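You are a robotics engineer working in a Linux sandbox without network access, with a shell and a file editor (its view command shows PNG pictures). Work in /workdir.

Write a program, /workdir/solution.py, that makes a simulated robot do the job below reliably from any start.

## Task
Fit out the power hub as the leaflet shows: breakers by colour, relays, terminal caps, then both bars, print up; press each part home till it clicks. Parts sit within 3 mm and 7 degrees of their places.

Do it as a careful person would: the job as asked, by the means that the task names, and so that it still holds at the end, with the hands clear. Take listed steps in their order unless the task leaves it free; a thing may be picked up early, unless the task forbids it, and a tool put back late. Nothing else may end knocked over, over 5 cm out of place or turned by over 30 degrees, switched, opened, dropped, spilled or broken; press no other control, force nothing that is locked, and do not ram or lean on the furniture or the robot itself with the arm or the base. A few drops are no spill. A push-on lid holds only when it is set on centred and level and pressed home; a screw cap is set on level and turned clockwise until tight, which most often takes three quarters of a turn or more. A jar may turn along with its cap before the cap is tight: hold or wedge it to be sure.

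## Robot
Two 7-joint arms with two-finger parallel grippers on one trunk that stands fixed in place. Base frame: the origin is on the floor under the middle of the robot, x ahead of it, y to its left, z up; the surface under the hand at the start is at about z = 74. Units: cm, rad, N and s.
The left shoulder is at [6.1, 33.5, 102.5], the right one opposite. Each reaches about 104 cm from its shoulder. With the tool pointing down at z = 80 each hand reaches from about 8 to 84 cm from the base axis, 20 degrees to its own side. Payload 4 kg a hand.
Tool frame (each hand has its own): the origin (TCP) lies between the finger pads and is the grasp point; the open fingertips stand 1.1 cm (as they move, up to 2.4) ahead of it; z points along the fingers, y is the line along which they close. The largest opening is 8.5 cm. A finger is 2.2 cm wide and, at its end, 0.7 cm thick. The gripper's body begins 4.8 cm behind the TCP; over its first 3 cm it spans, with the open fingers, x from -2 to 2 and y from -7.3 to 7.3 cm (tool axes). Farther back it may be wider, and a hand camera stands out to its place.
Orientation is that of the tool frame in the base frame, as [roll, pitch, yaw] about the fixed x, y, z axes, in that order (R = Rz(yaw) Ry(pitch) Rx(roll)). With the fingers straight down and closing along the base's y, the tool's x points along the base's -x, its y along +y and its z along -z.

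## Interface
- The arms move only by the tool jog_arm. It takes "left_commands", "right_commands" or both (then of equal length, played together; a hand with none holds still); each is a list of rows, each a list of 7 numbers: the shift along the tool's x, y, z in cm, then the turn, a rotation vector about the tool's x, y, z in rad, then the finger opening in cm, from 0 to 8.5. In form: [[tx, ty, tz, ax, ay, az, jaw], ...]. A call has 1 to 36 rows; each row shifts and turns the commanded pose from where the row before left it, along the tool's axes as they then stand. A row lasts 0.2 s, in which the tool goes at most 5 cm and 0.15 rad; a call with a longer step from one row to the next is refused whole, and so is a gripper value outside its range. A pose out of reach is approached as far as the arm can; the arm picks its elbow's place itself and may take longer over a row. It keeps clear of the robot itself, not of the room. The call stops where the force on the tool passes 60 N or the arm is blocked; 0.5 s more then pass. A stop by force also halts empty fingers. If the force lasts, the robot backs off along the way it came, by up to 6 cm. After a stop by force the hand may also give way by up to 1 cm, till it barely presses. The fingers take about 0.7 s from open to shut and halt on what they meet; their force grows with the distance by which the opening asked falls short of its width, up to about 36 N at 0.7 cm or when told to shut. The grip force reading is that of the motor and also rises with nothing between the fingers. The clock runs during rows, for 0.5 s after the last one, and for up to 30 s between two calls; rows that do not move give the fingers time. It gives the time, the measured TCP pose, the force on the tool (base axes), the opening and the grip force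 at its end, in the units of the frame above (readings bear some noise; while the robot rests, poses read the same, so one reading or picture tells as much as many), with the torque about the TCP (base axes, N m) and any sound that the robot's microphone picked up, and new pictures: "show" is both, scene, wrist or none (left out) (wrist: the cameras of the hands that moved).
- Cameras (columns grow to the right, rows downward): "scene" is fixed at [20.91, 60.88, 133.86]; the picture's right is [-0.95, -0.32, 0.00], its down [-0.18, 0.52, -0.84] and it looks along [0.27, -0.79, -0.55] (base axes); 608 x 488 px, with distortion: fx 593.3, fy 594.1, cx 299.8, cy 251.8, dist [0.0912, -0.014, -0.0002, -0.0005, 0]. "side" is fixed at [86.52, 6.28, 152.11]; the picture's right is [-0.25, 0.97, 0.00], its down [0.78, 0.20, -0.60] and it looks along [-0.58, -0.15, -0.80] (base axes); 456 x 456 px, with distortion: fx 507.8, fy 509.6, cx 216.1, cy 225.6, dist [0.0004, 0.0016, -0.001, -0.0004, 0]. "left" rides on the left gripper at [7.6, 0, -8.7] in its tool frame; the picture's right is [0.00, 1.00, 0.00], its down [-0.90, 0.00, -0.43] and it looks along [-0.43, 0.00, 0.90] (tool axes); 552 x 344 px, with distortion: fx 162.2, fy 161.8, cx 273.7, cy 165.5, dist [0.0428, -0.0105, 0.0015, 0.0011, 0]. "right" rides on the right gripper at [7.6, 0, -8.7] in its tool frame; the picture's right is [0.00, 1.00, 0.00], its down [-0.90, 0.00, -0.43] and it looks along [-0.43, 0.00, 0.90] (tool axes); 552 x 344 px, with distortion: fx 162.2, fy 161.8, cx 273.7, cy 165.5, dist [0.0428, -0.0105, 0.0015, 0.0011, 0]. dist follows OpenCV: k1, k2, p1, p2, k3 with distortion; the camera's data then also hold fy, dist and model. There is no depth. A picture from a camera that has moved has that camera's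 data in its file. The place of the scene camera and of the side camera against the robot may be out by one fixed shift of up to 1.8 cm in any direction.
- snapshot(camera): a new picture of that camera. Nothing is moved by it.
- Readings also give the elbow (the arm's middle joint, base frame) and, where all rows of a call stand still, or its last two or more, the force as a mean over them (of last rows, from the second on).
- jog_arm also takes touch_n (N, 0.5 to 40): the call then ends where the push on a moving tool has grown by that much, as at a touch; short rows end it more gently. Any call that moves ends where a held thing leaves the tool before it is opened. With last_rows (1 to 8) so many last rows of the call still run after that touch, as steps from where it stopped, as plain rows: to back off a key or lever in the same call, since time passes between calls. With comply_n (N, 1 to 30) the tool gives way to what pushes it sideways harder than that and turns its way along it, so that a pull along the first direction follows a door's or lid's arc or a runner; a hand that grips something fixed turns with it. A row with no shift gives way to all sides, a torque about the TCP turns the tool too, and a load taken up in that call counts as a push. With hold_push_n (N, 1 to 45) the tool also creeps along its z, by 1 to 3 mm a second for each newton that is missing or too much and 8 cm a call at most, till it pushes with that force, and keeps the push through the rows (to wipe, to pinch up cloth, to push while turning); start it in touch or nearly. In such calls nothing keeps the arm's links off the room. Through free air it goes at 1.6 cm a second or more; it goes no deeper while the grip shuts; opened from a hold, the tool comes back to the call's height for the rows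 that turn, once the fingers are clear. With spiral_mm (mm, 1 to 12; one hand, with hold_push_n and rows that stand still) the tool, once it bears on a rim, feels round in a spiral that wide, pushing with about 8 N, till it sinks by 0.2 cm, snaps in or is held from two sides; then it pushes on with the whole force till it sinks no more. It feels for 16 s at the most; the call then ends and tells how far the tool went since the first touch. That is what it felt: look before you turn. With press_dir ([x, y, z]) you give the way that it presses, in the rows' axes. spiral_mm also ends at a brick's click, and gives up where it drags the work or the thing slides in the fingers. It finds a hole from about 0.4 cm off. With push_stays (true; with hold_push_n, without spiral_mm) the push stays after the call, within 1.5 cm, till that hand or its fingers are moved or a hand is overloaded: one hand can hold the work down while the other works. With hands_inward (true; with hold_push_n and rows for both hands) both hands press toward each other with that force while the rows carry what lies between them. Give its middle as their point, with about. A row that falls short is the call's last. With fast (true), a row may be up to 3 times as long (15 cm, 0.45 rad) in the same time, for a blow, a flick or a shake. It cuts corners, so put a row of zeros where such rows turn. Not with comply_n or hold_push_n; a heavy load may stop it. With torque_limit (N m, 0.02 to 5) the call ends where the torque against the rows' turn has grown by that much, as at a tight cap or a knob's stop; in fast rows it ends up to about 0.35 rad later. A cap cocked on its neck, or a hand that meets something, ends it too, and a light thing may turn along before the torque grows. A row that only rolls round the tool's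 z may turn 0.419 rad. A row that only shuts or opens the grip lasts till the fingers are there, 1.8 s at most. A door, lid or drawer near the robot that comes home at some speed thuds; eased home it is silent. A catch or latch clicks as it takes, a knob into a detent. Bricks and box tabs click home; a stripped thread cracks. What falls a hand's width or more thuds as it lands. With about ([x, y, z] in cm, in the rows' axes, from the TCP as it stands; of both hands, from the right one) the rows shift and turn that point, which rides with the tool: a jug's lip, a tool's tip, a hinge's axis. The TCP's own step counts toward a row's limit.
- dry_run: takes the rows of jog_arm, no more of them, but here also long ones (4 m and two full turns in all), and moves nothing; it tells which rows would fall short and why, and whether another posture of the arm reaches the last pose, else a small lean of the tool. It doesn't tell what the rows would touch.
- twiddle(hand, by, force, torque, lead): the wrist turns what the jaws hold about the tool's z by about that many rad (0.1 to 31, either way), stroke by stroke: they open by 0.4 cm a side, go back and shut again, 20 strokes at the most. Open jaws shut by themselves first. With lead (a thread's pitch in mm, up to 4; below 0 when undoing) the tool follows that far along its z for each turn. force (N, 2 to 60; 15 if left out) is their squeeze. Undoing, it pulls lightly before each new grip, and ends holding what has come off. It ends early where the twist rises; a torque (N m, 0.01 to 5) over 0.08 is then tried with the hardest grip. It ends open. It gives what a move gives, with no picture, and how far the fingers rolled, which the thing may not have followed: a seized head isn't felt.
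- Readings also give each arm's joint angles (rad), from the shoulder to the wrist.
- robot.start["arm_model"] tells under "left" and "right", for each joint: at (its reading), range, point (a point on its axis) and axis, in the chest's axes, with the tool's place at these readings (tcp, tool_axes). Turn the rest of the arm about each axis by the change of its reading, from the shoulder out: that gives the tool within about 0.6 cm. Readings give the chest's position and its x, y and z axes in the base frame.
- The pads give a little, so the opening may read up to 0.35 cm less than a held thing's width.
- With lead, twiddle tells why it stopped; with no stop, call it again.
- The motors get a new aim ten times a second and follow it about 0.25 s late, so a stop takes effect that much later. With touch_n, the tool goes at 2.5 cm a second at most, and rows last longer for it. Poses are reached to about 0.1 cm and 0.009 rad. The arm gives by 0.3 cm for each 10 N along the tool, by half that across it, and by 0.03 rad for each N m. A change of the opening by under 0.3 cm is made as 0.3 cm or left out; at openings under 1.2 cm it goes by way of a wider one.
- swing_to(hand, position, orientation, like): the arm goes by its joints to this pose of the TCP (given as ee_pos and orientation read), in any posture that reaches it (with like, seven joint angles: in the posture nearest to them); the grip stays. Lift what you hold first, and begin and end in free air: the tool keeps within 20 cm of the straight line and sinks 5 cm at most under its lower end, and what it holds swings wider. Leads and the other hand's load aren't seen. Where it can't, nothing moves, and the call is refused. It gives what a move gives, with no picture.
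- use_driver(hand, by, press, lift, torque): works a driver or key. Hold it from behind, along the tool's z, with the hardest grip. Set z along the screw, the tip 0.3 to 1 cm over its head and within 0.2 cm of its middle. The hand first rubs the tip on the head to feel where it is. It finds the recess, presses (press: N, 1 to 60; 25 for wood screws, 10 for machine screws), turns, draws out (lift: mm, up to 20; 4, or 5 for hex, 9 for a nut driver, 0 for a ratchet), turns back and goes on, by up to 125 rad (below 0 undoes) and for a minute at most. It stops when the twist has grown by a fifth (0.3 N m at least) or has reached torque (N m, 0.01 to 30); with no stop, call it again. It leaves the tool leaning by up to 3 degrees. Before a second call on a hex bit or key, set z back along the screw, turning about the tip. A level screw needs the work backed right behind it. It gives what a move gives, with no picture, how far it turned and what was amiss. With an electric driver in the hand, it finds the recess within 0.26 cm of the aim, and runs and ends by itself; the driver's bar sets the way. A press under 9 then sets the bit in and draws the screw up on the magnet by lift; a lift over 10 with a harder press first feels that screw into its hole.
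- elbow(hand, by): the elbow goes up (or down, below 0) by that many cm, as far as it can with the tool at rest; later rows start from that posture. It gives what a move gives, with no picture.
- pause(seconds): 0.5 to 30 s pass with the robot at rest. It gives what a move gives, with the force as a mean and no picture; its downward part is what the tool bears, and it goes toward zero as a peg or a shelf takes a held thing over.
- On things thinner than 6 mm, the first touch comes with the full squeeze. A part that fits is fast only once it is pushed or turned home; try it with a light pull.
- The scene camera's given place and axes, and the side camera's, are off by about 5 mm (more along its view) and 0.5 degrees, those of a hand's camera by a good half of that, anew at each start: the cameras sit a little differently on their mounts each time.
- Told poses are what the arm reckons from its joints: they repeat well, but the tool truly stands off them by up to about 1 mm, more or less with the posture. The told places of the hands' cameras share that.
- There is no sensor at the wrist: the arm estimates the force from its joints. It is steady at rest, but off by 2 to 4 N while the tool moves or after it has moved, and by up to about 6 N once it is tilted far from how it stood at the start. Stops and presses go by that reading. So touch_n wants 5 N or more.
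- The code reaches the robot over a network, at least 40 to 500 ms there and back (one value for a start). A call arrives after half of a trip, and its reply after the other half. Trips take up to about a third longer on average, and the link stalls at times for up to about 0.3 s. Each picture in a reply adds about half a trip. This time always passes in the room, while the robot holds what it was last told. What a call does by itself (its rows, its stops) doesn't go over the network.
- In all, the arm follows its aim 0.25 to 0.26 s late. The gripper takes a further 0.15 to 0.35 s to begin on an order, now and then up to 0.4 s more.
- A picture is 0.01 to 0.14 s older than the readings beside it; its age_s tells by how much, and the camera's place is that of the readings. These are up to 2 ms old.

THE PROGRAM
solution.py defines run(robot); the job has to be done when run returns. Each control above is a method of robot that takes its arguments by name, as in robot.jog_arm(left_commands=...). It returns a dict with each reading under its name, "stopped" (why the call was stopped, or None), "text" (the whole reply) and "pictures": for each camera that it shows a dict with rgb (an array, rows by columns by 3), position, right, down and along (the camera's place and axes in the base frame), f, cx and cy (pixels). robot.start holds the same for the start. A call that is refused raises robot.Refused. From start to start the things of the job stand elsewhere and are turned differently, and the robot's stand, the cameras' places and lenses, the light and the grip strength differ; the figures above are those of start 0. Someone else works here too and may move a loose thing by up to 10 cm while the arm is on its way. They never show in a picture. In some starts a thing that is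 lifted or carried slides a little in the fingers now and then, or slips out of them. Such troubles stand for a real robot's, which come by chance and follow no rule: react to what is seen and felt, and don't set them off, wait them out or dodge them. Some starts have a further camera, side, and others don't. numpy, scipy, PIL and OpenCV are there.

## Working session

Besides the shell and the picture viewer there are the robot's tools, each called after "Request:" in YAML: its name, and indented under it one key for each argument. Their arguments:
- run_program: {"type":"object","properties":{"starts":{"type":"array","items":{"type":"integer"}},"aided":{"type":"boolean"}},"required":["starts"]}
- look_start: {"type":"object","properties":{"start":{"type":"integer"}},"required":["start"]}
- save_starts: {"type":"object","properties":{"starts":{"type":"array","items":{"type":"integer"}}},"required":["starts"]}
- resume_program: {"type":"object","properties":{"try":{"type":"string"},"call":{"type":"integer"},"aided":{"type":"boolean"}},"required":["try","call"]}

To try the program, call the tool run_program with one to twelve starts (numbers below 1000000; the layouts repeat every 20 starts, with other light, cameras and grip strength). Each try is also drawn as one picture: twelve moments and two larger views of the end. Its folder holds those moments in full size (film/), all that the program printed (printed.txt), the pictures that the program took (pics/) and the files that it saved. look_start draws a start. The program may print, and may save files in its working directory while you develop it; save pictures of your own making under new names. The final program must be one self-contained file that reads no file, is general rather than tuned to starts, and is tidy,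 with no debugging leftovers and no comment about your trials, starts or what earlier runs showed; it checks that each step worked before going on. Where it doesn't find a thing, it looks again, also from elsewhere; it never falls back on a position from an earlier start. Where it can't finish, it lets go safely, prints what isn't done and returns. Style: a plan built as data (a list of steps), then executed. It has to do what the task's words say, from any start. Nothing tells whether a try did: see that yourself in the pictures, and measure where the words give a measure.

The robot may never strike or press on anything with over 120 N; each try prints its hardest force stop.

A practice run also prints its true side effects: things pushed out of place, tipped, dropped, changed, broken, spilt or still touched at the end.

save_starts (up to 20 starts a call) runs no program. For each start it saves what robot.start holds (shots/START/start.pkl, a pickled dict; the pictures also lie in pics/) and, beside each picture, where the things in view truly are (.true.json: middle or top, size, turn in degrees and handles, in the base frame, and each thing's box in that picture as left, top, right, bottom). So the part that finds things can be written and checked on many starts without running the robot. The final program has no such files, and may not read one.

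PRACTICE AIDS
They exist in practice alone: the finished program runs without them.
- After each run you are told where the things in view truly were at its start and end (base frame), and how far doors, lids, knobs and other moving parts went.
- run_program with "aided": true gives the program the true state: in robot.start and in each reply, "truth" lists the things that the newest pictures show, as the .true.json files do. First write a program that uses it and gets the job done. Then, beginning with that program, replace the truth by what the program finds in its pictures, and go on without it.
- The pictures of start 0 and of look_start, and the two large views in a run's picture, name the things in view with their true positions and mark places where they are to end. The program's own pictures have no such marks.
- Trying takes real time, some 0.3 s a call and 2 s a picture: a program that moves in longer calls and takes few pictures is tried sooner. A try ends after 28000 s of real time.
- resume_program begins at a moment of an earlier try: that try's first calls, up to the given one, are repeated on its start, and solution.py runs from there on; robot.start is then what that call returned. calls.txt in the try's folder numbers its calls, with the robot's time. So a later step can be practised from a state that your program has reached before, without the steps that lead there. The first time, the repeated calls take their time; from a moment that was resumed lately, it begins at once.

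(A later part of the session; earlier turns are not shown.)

Request:
run_program:
  starts: [220,221,222,223,224,225,226,227,228,229]

```text
start 220: the program ran to its end; ended at 653 s after 523 calls; force stops 0; side effects: none; picture: runs/038_start220/film.png
truly, at the start (base frame, cm): relay middle [55.6, 17.1, 76.5], turned 1.0 degrees; relay middle [54.0, -27.3, 76.5], turned 0.0 degrees; orange breaker middle [46.0, 16.9, 76.4], turned 1.0 degrees; green breaker middle [36.4, -27.3, 76.4], turned 0.0 degrees; orange breaker middle [34.0, 16.7, 76.4], turned 1.0 degrees; yellow breaker middle [44.4, -27.3, 76.4], turned 0.0 degrees; green breaker middle [32.4, -27.3, 76.4], turned 0.0 degrees; yellow breaker middle [38.0, 16.8, 76.4], turned 1.0 degrees; orange breaker middle [48.4, -27.3, 76.4], turned 0.0 degrees; green breaker middle [42.0, 16.9, 76.4], turned 1.0 degrees; orange breaker middle [50.0, 17.0, 76.4], turned 1.0 degrees; yellow breaker middle [40.4, -27.3, 76.4], turned 0.0 degrees; black terminal cap middle [32.1, -16.9, 75.0], turned 157.0 degrees; retaining bar middle [33.6, -3.8, 74.5], turned -70.0 degrees; red terminal cap middle [35.6, 9.2, 75.0], turned -86.0 degrees; retaining bar middle [40.9, -8.6, 74.5], turned -97.0 degrees
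truly, at the end (base frame, cm): relay middle [55.5, 0.2, 77.9], turned 90.0 degrees; relay middle [49.5, 0.2, 77.9], turned -90.0 degrees; orange breaker middle [55.5, -7.4, 77.7], turned -90.0 degrees; green breaker middle [49.5, -14.6, 77.7], turned 91.0 degrees; orange breaker middle [49.5, -9.8, 77.7], turned -90.0 degrees; yellow breaker middle [55.5, -14.6, 77.7], turned 90.0 degrees; green breaker middle [55.5, -9.8, 77.7], turned 90.0 degrees; yellow breaker middle [55.5, -5.0, 77.7], turned -90.0 degrees; orange breaker middle [55.5, -12.2, 77.7], turned 91.0 degrees; green breaker middle [49.5, -7.4, 77.7], turned -90.0 degrees; orange breaker middle [49.5, -5.0, 77.7], turned -90.0 degrees; yellow breaker middle [49.5, -12.2, 77.7], turned 90.0 degrees; black terminal cap middle [49.5, 4.3, 78.2], turned 157.0 degrees; retaining bar middle [55.5, -9.8, 80.0], turned -90.0 degrees; red terminal cap middle [55.5, 4.3, 78.2], turned -84.0 degrees; retaining bar middle [49.5, -9.8, 80.0], turned -90.0 degrees
Could not yet fit the blue relay at 6.2 cm in the near row: the right arm was stopped: stopped in row 9 (right hand): the held thing left the tool; the commanded pose is now the measured one
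The hub is fitted out.

start 221: the program ran to its end; ended at 607 s after 276 calls; force stops 0; side effects: none; picture: runs/038_start221/film.png
truly, at the start (base frame, cm): relay middle [56.0, 19.3, 76.5], turned -24.0 degrees; relay middle [55.9, -19.2, 76.5], turned 7.0 degrees; orange breaker middle [47.3, 23.2, 76.4], turned -24.0 degrees; green breaker middle [38.4, -21.2, 76.4], turned 7.0 degrees; orange breaker middle [36.3, 28.1, 76.4], turned -24.0 degrees; yellow breaker middle [46.3, -20.3, 76.4], turned 7.0 degrees; green breaker middle [34.4, -21.7, 76.4], turned 7.0 degrees; yellow breaker middle [40.0, 26.5, 76.4], turned -24.0 degrees; orange breaker middle [50.3, -19.9, 76.4], turned 7.0 degrees; green breaker middle [43.6, 24.8, 76.4], turned -24.0 degrees; orange breaker middle [50.9, 21.6, 76.4], turned -24.0 degrees; yellow breaker middle [42.4, -20.8, 76.4], turned 7.0 degrees; black terminal cap middle [30.1, -5.8, 75.0], turned 31.0 degrees; retaining bar middle [35.2, 0.1, 74.5], turned -98.0 degrees; red terminal cap middle [29.6, 1.0, 75.0], turned -83.0 degrees; retaining bar middle [42.2, -1.3, 74.5], turned -85.0 degrees
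truly, at the end (base frame, cm): relay middle [55.5, 5.2, 77.9], turned -90.0 degrees; relay middle [49.5, 5.2, 77.9], turned -90.0 degrees; orange breaker middle [55.5, -2.4, 77.7], turned -89.0 degrees; green breaker middle [49.5, -9.6, 77.7], turned 90.0 degrees; orange breaker middle [49.5, -4.8, 77.7], turned -89.0 degrees; yellow breaker middle [49.5, -7.2, 77.7], turned 89.0 degrees; green breaker middle [55.5, -4.8, 77.7], turned 90.0 degrees; yellow breaker middle [55.5, 0.0, 77.7], turned -90.0 degrees; orange breaker middle [55.5, -7.2, 77.7], turned 89.0 degrees; green breaker middle [49.5, -2.4, 77.7], turned -90.0 degrees; orange breaker middle [49.5, 0.0, 77.7], turned -90.0 degrees; yellow breaker middle [55.5, -9.6, 77.7], turned 90.0 degrees; black terminal cap middle [49.5, 9.3, 78.2], turned 40.0 degrees; retaining bar middle [55.5, -4.8, 80.0], turned -90.0 degrees; red terminal cap middle [55.5, 9.3, 78.2], turned -82.0 degrees; retaining bar middle [49.5, -4.8, 80.0], turned -90.0 degrees
The hub is fitted out.

start 222: the program ran to its end; ended at 594 s after 281 calls; force stops 0; side effects: none; picture: runs/038_start222/film.png
truly, at the start (base frame, cm): relay middle [54.1, 15.8, 76.5], turned 5.0 degrees; relay middle [54.6, -27.0, 76.5], turned -1.0 degrees; orange breaker middle [44.6, 14.9, 76.4], turned 5.0 degrees; green breaker middle [37.0, -26.7, 76.4], turned -1.0 degrees; orange breaker middle [32.6, 13.8, 76.4], turned 5.0 degrees; yellow breaker middle [45.0, -26.8, 76.4], turned -1.0 degrees; green breaker middle [33.0, -26.6, 76.4], turned -1.0 degrees; yellow breaker middle [36.6, 14.2, 76.4], turned 5.0 degrees; orange breaker middle [49.0, -26.9, 76.4], turned -1.0 degrees; green breaker middle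 [40.6, 14.6, 76.4], turned 5.0 degrees; orange breaker middle [48.6, 15.3, 76.4], turned 5.0 degrees; yellow breaker middle [41.0, -26.8, 76.4], turned -1.0 degrees; black terminal cap middle [32.5, -19.5, 75.0], turned -44.0 degrees; retaining bar middle [31.5, -3.8, 74.5], turned -62.0 degrees; red terminal cap middle [36.3, 6.2, 75.0], turned -93.0 degrees; retaining bar middle [41.0, -4.2, 74.5], turned -98.0 degrees
truly, at the end (base frame, cm): relay middle [55.5, 0.2, 77.9], turned 90.0 degrees; relay middle [49.5, 0.2, 77.9], turned 90.0 degrees; orange breaker middle [55.5, -7.4, 77.7], turned -90.0 degrees; green breaker middle [49.5, -14.6, 77.7], turned 90.0 degrees; orange breaker middle [49.5, -9.8, 77.7], turned -90.0 degrees; yellow breaker middle [49.5, -12.2, 77.7], turned 90.0 degrees; green breaker middle [55.5, -9.8, 77.7], turned 90.0 degrees; yellow breaker middle [55.5, -5.0, 77.7], turned -90.0 degrees; orange breaker middle [55.5, -12.2, 77.7], turned 90.0 degrees; green breaker middle [49.5, -7.4, 77.7], turned -90.0 degrees; orange breaker middle [49.5, -5.0, 77.7], turned -90.0 degrees; yellow breaker middle [55.5, -14.6, 77.7], turned 90.0 degrees; black terminal cap middle [49.5, 4.3, 78.2], turned -47.0 degrees; retaining bar middle [49.5, -9.8, 80.0], turned -90.0 degrees; red terminal cap middle [55.5, 4.3, 78.2], turned -91.0 degrees; retaining bar middle [55.5, -9.8, 80.0], turned -90.0 degrees
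The hub is fitted out.

start 223: the program ran to its end; ended at 549 s after 273 calls; force stops 0; side effects: none; picture: runs/038_start223/film.png
truly, at the start (base frame, cm): relay middle [53.0, 24.3, 76.5], turned -5.0 degrees; relay middle [53.1, -15.8, 76.5], turned 5.0 degrees; orange breaker middle [43.4, 25.2, 76.4], turned -5.0 degrees; green breaker middle [35.5, -17.4, 76.4], turned 5.0 degrees; orange breaker middle [31.5, 26.3, 76.4], turned -5.0 degrees; yellow breaker middle [43.5, -16.7, 76.4], turned 5.0 degrees; green breaker middle [31.6, -17.8, 76.4], turned 5.0 degrees; yellow breaker middle [35.4, 26.0, 76.4], turned -5.0 degrees; orange breaker middle [47.5, -16.3, 76.4], turned 5.0 degrees; green breaker middle [39.4, 25.6, 76.4], turned -5.0 degrees; orange breaker middle [47.4, 24.9, 76.4], turned -5.0 degrees; yellow breaker middle [39.5, -17.1, 76.4], turned 5.0 degrees; black terminal cap middle [29.2, -3.5, 75.0], turned 176.0 degrees; retaining bar middle [33.5, -1.5, 74.5], turned -94.0 degrees; red terminal cap middle [37.2, 15.0, 75.0], turned -2.0 degrees; retaining bar middle [40.9, 1.4, 74.5], turned -79.0 degrees
truly, at the end (base frame, cm): relay middle [49.5, 10.2, 77.9], turned -90.0 degrees; relay middle [55.5, 10.2, 77.9], turned -90.0 degrees; orange breaker middle [55.5, 2.6, 77.7], turned -90.0 degrees; green breaker middle [49.5, -4.6, 77.7], turned 90.0 degrees; orange breaker middle [49.5, 5.0, 77.7], turned -90.0 degrees; yellow breaker middle [49.5, -2.2, 77.7], turned 90.0 degrees; green breaker middle [55.5, 0.2, 77.7], turned 90.0 degrees; yellow breaker middle [55.5, 5.0, 77.7], turned -90.0 degrees; orange breaker middle [55.5, -2.2, 77.7], turned 90.0 degrees; green breaker middle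 [49.5, 2.6, 77.7], turned -90.0 degrees; orange breaker middle [49.5, 0.2, 77.7], turned -90.0 degrees; yellow breaker middle [55.5, -4.6, 77.7], turned 90.0 degrees; black terminal cap middle [49.5, 14.3, 78.2], turned 172.0 degrees; retaining bar middle [55.5, 0.2, 80.0], turned -90.0 degrees; red terminal cap middle [55.5, 14.3, 78.2], turned -3.0 degrees; retaining bar middle [49.5, 0.2, 80.0], turned -90.0 degrees
The hub is fitted out.

start 224: the program ran to its end; ended at 686 s after 295 calls; force stops 0; side effects: none; picture: runs/038_start224/film.png
truly, at the start (base frame, cm): relay middle [52.1, 24.7, 76.5], turned -17.0 degrees; relay middle [57.6, -16.9, 76.5], turned -16.0 degrees; orange breaker middle [42.9, 27.5, 76.4], turned -17.0 degrees; green breaker middle [40.7, -12.0, 76.4], turned -16.0 degrees; orange breaker middle [31.4, 31.0, 76.4], turned -17.0 degrees; yellow breaker middle [48.4, -14.2, 76.4], turned -16.0 degrees; green breaker middle [36.9, -10.9, 76.4], turned -16.0 degrees; yellow breaker middle [35.2, 29.8, 76.4], turned -17.0 degrees; orange breaker middle [52.3, -15.4, 76.4], turned -16.0 degrees; green breaker middle [39.1, 28.7, 76.4], turned -17.0 degrees; orange breaker middle [46.7, 26.4, 76.4], turned -17.0 degrees; yellow breaker middle [44.6, -13.1, 76.4], turned -16.0 degrees; black terminal cap middle [29.7, -10.1, 75.0], turned -134.0 degrees; retaining bar middle [33.7, 3.5, 74.5], turned -91.0 degrees; red terminal cap middle [32.5, 15.9, 75.0], turned -82.0 degrees; retaining bar middle [37.2, 7.8, 74.5], turned 89.0 degrees
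truly, at the end (base frame, cm): relay middle [49.5, 10.2, 77.9], turned -90.0 degrees; relay middle [55.5, 10.2, 77.9], turned -90.0 degrees; orange breaker middle [49.5, 0.2, 77.7], turned -90.0 degrees; green breaker middle [49.5, -4.6, 77.7], turned 91.0 degrees; orange breaker middle [49.5, 5.0, 77.7], turned -90.0 degrees; yellow breaker middle [49.5, -2.2, 77.7], turned 90.0 degrees; green breaker middle [49.5, 2.6, 77.7], turned -90.0 degrees; yellow breaker middle [55.5, 5.0, 77.7], turned -90.0 degrees; orange breaker middle [55.5, -2.2, 77.7], turned 91.0 degrees; green breaker middle [55.5, 0.2, 77.7], turned -90.0 degrees; orange breaker middle [55.5, 2.6, 77.7], turned -90.0 degrees; yellow breaker middle [55.5, -4.6, 77.7], turned 90.0 degrees; black terminal cap middle [49.5, 14.3, 78.2], turned -140.0 degrees; retaining bar middle [55.5, 0.2, 80.0], turned -90.0 degrees; red terminal cap middle [55.5, 14.3, 78.2], turned -80.0 degrees; retaining bar middle [49.5, 0.2, 80.0], turned 90.0 degrees
The hub is fitted out.

start 225: the program ran to its end; ended at 698 s after 277 calls; force stops 0; side effects: none; picture: runs/038_start225/film.png
truly, at the start (base frame, cm): relay middle [64.6, 14.5, 76.5], turned -16.0 degrees; relay middle [57.0, -25.2, 76.5], turned 6.0 degrees; orange breaker middle [55.3, 17.2, 76.4], turned -16.0 degrees; green breaker middle [39.5, -27.1, 76.4], turned 6.0 degrees; orange breaker middle [43.8, 20.6, 76.4], turned -16.0 degrees; yellow breaker middle [47.5, -26.2, 76.4], turned 6.0 degrees; green breaker middle [35.5, -27.5, 76.4], turned 6.0 degrees; yellow breaker middle [47.7, 19.4, 76.4], turned -16.0 degrees; orange breaker middle [51.4, -25.8, 76.4], turned 6.0 degrees; green breaker middle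 [51.5, 18.3, 76.4], turned -16.0 degrees; orange breaker middle [59.2, 16.1, 76.4], turned -16.0 degrees; yellow breaker middle [43.5, -26.6, 76.4], turned 6.0 degrees; black terminal cap middle [33.8, -10.5, 75.0], turned 69.0 degrees; retaining bar middle [40.2, -8.3, 74.5], turned -87.0 degrees; red terminal cap middle [34.8, 6.2, 75.0], turned 129.0 degrees; retaining bar middle [45.9, -3.6, 74.5], turned -98.0 degrees
truly, at the end (base frame, cm): relay middle [60.5, 0.2, 77.9], turned -90.0 degrees; relay middle [54.5, 0.2, 77.9], turned 90.0 degrees; orange breaker middle [54.5, -9.8, 77.7], turned -90.0 degrees; green breaker middle [60.5, -9.8, 77.7], turned 90.0 degrees; orange breaker middle [60.5, -7.4, 77.7], turned -90.0 degrees; yellow breaker middle [60.5, -14.6, 77.7], turned 90.0 degrees; green breaker middle [54.5, -14.6, 77.7], turned 90.0 degrees; yellow breaker middle [60.5, -5.0, 77.7], turned -90.0 degrees; orange breaker middle [60.5, -12.2, 77.7], turned 90.0 degrees; green breaker middle [54.5, -7.4, 77.7], turned -89.0 degrees; orange breaker middle [54.5, -5.0, 77.7], turned -90.0 degrees; yellow breaker middle [54.5, -12.2, 77.7], turned 91.0 degrees; black terminal cap middle [54.5, 4.3, 78.2], turned 71.0 degrees; retaining bar middle [54.5, -9.8, 80.0], turned -90.0 degrees; red terminal cap middle [60.5, 4.3, 78.2], turned 129.0 degrees; retaining bar middle [60.5, -9.8, 80.0], turned -90.0 degrees
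The hub is fitted out.

start 226: the program ran to its end; ended at 588 s after 288 calls; force stops 0; side effects: none; picture: runs/038_start226/film.png
truly, at the start (base frame, cm): relay middle [65.0, 19.6, 76.5], turned -7.0 degrees; relay middle [65.7, -20.1, 76.5], turned 4.0 degrees; orange breaker middle [55.4, 20.8, 76.4], turned -7.0 degrees; green breaker middle [48.1, -21.2, 76.4], turned 4.0 degrees; orange breaker middle [43.5, 22.2, 76.4], turned -7.0 degrees; yellow breaker middle [56.1, -20.7, 76.4], turned 4.0 degrees; green breaker middle [44.1, -21.5, 76.4], turned 4.0 degrees; yellow breaker middle [47.5, 21.8, 76.4], turned -7.0 degrees; orange breaker middle [60.1, -20.5, 76.4], turned 4.0 degrees; green breaker middle [51.5, 21.3, 76.4], turned -7.0 degrees; orange breaker middle [59.4, 20.3, 76.4], turned -7.0 degrees; yellow breaker middle [52.1, -21.0, 76.4], turned 4.0 degrees; black terminal cap middle [41.3, -12.7, 75.0], turned 64.0 degrees; retaining bar middle [45.6, -4.7, 74.5], turned -87.0 degrees; red terminal cap middle [39.7, -7.0, 75.0], turned 61.0 degrees; retaining bar middle [52.0, 0.2, 74.5], turned -93.0 degrees
truly, at the end (base frame, cm): relay middle [65.5, 5.2, 77.9], turned -90.0 degrees; relay middle [59.5, 5.2, 77.9], turned -90.0 degrees; orange breaker middle [59.5, 0.0, 77.7], turned -91.0 degrees; green breaker middle [65.5, -4.8, 77.7], turned 90.0 degrees; orange breaker middle [59.5, -4.8, 77.7], turned -90.0 degrees; yellow breaker middle [59.5, -7.2, 77.7], turned 90.0 degrees; green breaker middle [59.5, -9.6, 77.7], turned 91.0 degrees; yellow breaker middle [65.5, 0.0, 77.7], turned -90.0 degrees; orange breaker middle [65.5, -7.2, 77.7], turned 90.0 degrees; green breaker middle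 [59.5, -2.4, 77.7], turned -90.0 degrees; orange breaker middle [65.5, -2.4, 77.7], turned -90.0 degrees; yellow breaker middle [65.5, -9.6, 77.7], turned 89.0 degrees; black terminal cap middle [59.5, 9.3, 78.2], turned 59.0 degrees; retaining bar middle [65.5, -4.8, 80.0], turned -90.0 degrees; red terminal cap middle [65.5, 9.3, 78.2], turned 61.0 degrees; retaining bar middle [59.5, -4.8, 80.0], turned -90.0 degrees
The hub is fitted out.

start 227: the program ran to its end; ended at 618 s after 293 calls; force stops 0; side effects: none; picture: runs/038_start227/film.png
truly, at the start (base frame, cm): relay middle [64.9, 16.6, 76.5], turned 6.0 degrees; relay middle [65.4, -25.0, 76.5], turned -1.0 degrees; orange breaker middle [55.4, 15.6, 76.4], turned 6.0 degrees; green breaker middle [47.8, -24.8, 76.4], turned -1.0 degrees; orange breaker middle [43.4, 14.4, 76.4], turned 6.0 degrees; yellow breaker middle [55.8, -24.9, 76.4], turned -1.0 degrees; green breaker middle [43.8, -24.7, 76.4], turned -1.0 degrees; yellow breaker middle [47.4, 14.8, 76.4], turned 6.0 degrees; orange breaker middle [59.8, -24.9, 76.4], turned -1.0 degrees; green breaker middle [51.4, 15.2, 76.4], turned 6.0 degrees; orange breaker middle [59.3, 16.0, 76.4], turned 6.0 degrees; yellow breaker middle [51.8, -24.8, 76.4], turned -1.0 degrees; black terminal cap middle [37.3, -9.3, 75.0], turned -145.0 degrees; retaining bar middle [43.4, -9.8, 74.5], turned -106.0 degrees; red terminal cap middle [40.2, 2.0, 75.0], turned -62.0 degrees; retaining bar middle [49.4, -3.4, 74.5], turned -84.0 degrees
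truly, at the end (base frame, cm): relay middle [65.5, 0.2, 77.9], turned 90.0 degrees; relay middle [59.5, 0.2, 77.9], turned -90.0 degrees; orange breaker middle [65.5, -7.4, 77.7], turned -90.0 degrees; green breaker middle [59.5, -14.6, 77.7], turned 90.0 degrees; orange breaker middle [59.5, -9.8, 77.7], turned -90.0 degrees; yellow breaker middle [65.5, -14.6, 77.7], turned 90.0 degrees; green breaker middle [65.5, -9.8, 77.7], turned 90.0 degrees; yellow breaker middle [65.5, -5.0, 77.7], turned -90.0 degrees; orange breaker middle [65.5, -12.2, 77.7], turned 90.0 degrees; green breaker middle [59.5, -7.4, 77.7], turned -90.0 degrees; orange breaker middle [59.5, -5.0, 77.7], turned -90.0 degrees; yellow breaker middle [59.5, -12.2, 77.7], turned 90.0 degrees; black terminal cap middle [59.5, 4.3, 78.2], turned -144.0 degrees; retaining bar middle [65.5, -9.8, 80.0], turned -90.0 degrees; red terminal cap middle [65.5, 4.3, 78.2], turned -62.0 degrees; retaining bar middle [59.5, -9.8, 80.0], turned -90.0 degrees
The hub is fitted out.

start 228: the program ran to its end; ended at 597 s after 290 calls; force stops 0; side effects: none; picture: runs/038_start228/film.png
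truly, at the start (base frame, cm): relay middle [67.5, 24.9, 76.5], turned 11.0 degrees; relay middle [70.9, -21.2, 76.5], turned 4.0 degrees; orange breaker middle [58.0, 23.1, 76.4], turned 11.0 degrees; green breaker middle [53.4, -22.5, 76.4], turned 4.0 degrees; orange breaker middle [46.3, 20.7, 76.4], turned 11.0 degrees; yellow breaker middle [61.4, -21.9, 76.4], turned 4.0 degrees; green breaker middle [49.4, -22.8, 76.4], turned 4.0 degrees; yellow breaker middle [50.2, 21.5, 76.4], turned 11.0 degrees; orange breaker middle [65.3, -21.6, 76.4], turned 4.0 degrees; green breaker middle [54.1, 22.3, 76.4], turned 11.0 degrees; orange breaker middle [62.0, 23.8, 76.4], turned 11.0 degrees; yellow breaker middle [57.4, -22.2, 76.4], turned 4.0 degrees; black terminal cap middle [54.7, -14.5, 75.0], turned -113.0 degrees; retaining bar middle [50.9, 0.4, 74.5], turned -92.0 degrees; red terminal cap middle [46.6, 6.0, 75.0], turned -19.0 degrees; retaining bar middle [56.0, -2.0, 74.5], turned -86.0 degrees
truly, at the end (base frame, cm): relay middle [70.5, 5.2, 77.9], turned 90.0 degrees; relay middle [64.5, 5.2, 77.9], turned 90.0 degrees; orange breaker middle [64.5, 0.0, 77.7], turned -90.0 degrees; green breaker middle [70.5, -4.8, 77.7], turned 90.0 degrees; orange breaker middle [64.5, -4.8, 77.7], turned -90.0 degrees; yellow breaker middle [64.5, -7.2, 77.7], turned 90.0 degrees; green breaker middle [64.5, -9.6, 77.7], turned 90.0 degrees; yellow breaker middle [70.5, 0.0, 77.7], turned -90.0 degrees; orange breaker middle [70.5, -7.2, 77.7], turned 90.0 degrees; green breaker middle [64.5, -2.4, 77.7], turned -90.0 degrees; orange breaker middle [70.5, -2.4, 77.7], turned -90.0 degrees; yellow breaker middle [70.5, -9.6, 77.7], turned 90.0 degrees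; black terminal cap middle [64.5, 9.3, 78.2], turned -113.0 degrees; retaining bar middle [64.5, -4.8, 80.0], turned -90.0 degrees; red terminal cap middle [70.5, 9.3, 78.2], turned -19.0 degrees; retaining bar middle [70.5, -4.8, 80.0], turned -90.0 degrees
Could not yet fit the green breaker at -8.6 cm in the near row: the right arm was stopped: stopped in row 3 (right hand): the held thing left the tool; the commanded pose is now the measured one
The hub is fitted out.

start 229: the program ran to its end; ended at 908 s after 382 calls; force stops 0; side effects: none; picture: runs/038_start229/film.png
truly, at the start (base frame, cm): relay middle [68.1, 22.0, 76.5], turned 6.0 degrees; relay middle [62.0, -19.4, 76.5], turned 11.0 degrees; orange breaker middle [58.5, 21.0, 76.4], turned 6.0 degrees; green breaker middle [44.8, -22.7, 76.4], turned 11.0 degrees; orange breaker middle [46.6, 19.6, 76.4], turned 6.0 degrees; yellow breaker middle [52.6, -21.2, 76.4], turned 11.0 degrees; green breaker middle [40.8, -23.4, 76.4], turned 11.0 degrees; yellow breaker middle [50.6, 20.1, 76.4], turned 6.0 degrees; orange breaker middle [56.5, -20.4, 76.4], turned 11.0 degrees; green breaker middle [54.6, 20.5, 76.4], turned 6.0 degrees; orange breaker middle [62.5, 21.4, 76.4], turned 6.0 degrees; yellow breaker middle [48.7, -21.9, 76.4], turned 11.0 degrees; black terminal cap middle [40.2, 1.7, 75.0], turned -104.0 degrees; retaining bar middle [48.5, -1.5, 74.5], turned -110.0 degrees; red terminal cap middle [45.4, 11.5, 75.0], turned -53.0 degrees; retaining bar middle [54.5, 6.6, 74.5], turned -90.0 degrees
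truly, at the end (base frame, cm): relay middle [65.5, 5.2, 77.9], turned 90.0 degrees; relay middle [59.5, 5.2, 77.9], turned 90.0 degrees; orange breaker middle [65.5, -2.4, 77.7], turned -90.0 degrees; green breaker middle [59.5, -9.6, 77.7], turned 90.0 degrees; orange breaker middle [59.5, -4.8, 77.7], turned -90.0 degrees; yellow breaker middle [65.5, -9.6, 77.7], turned 90.0 degrees; green breaker middle [65.5, -4.8, 77.7], turned -91.0 degrees; yellow breaker middle [65.5, 0.0, 77.7], turned -90.0 degrees; orange breaker middle [65.5, -7.2, 77.7], turned 90.0 degrees; green breaker middle [59.5, -2.4, 77.7], turned -90.0 degrees; orange breaker middle [59.5, 0.0, 77.7], turned -90.0 degrees; yellow breaker middle [59.5, -7.2, 77.7], turned 90.0 degrees; black terminal cap middle [59.5, 9.3, 78.2], turned -106.0 degrees; retaining bar middle [59.5, -4.8, 80.0], turned -90.0 degrees; red terminal cap middle [65.5, 9.3, 78.2], turned -55.0 degrees; retaining bar middle [65.5, -4.8, 80.0], turned -90.0 degrees
Could not yet fit the green breaker at -3.8 cm in the far row: the right arm was stopped: stopped in row 12 (right hand): the held thing left the tool; the commanded pose is now the measured one
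Could not yet fit the green breaker at -3.8 cm in the far row: the fingers closed to 0.0 cm instead of 2.9
The hub is fitted out.
```

```bash
cd /workdir && cmp solution.py dev/final_v6.py && echo same && wc -l solution.py && ls runs | tail -15 && ls runs/038_start229
```

```text
same
1948 solution.py
036_start97
037_start126
037_start134
037_start139
037_start96
038_start220
038_start221
038_start222
038_start223
038_start224
038_start225
038_start226
038_start227
038_start228
038_start229
calls.txt
film
film.png
pics
printed.txt
solution.py
```

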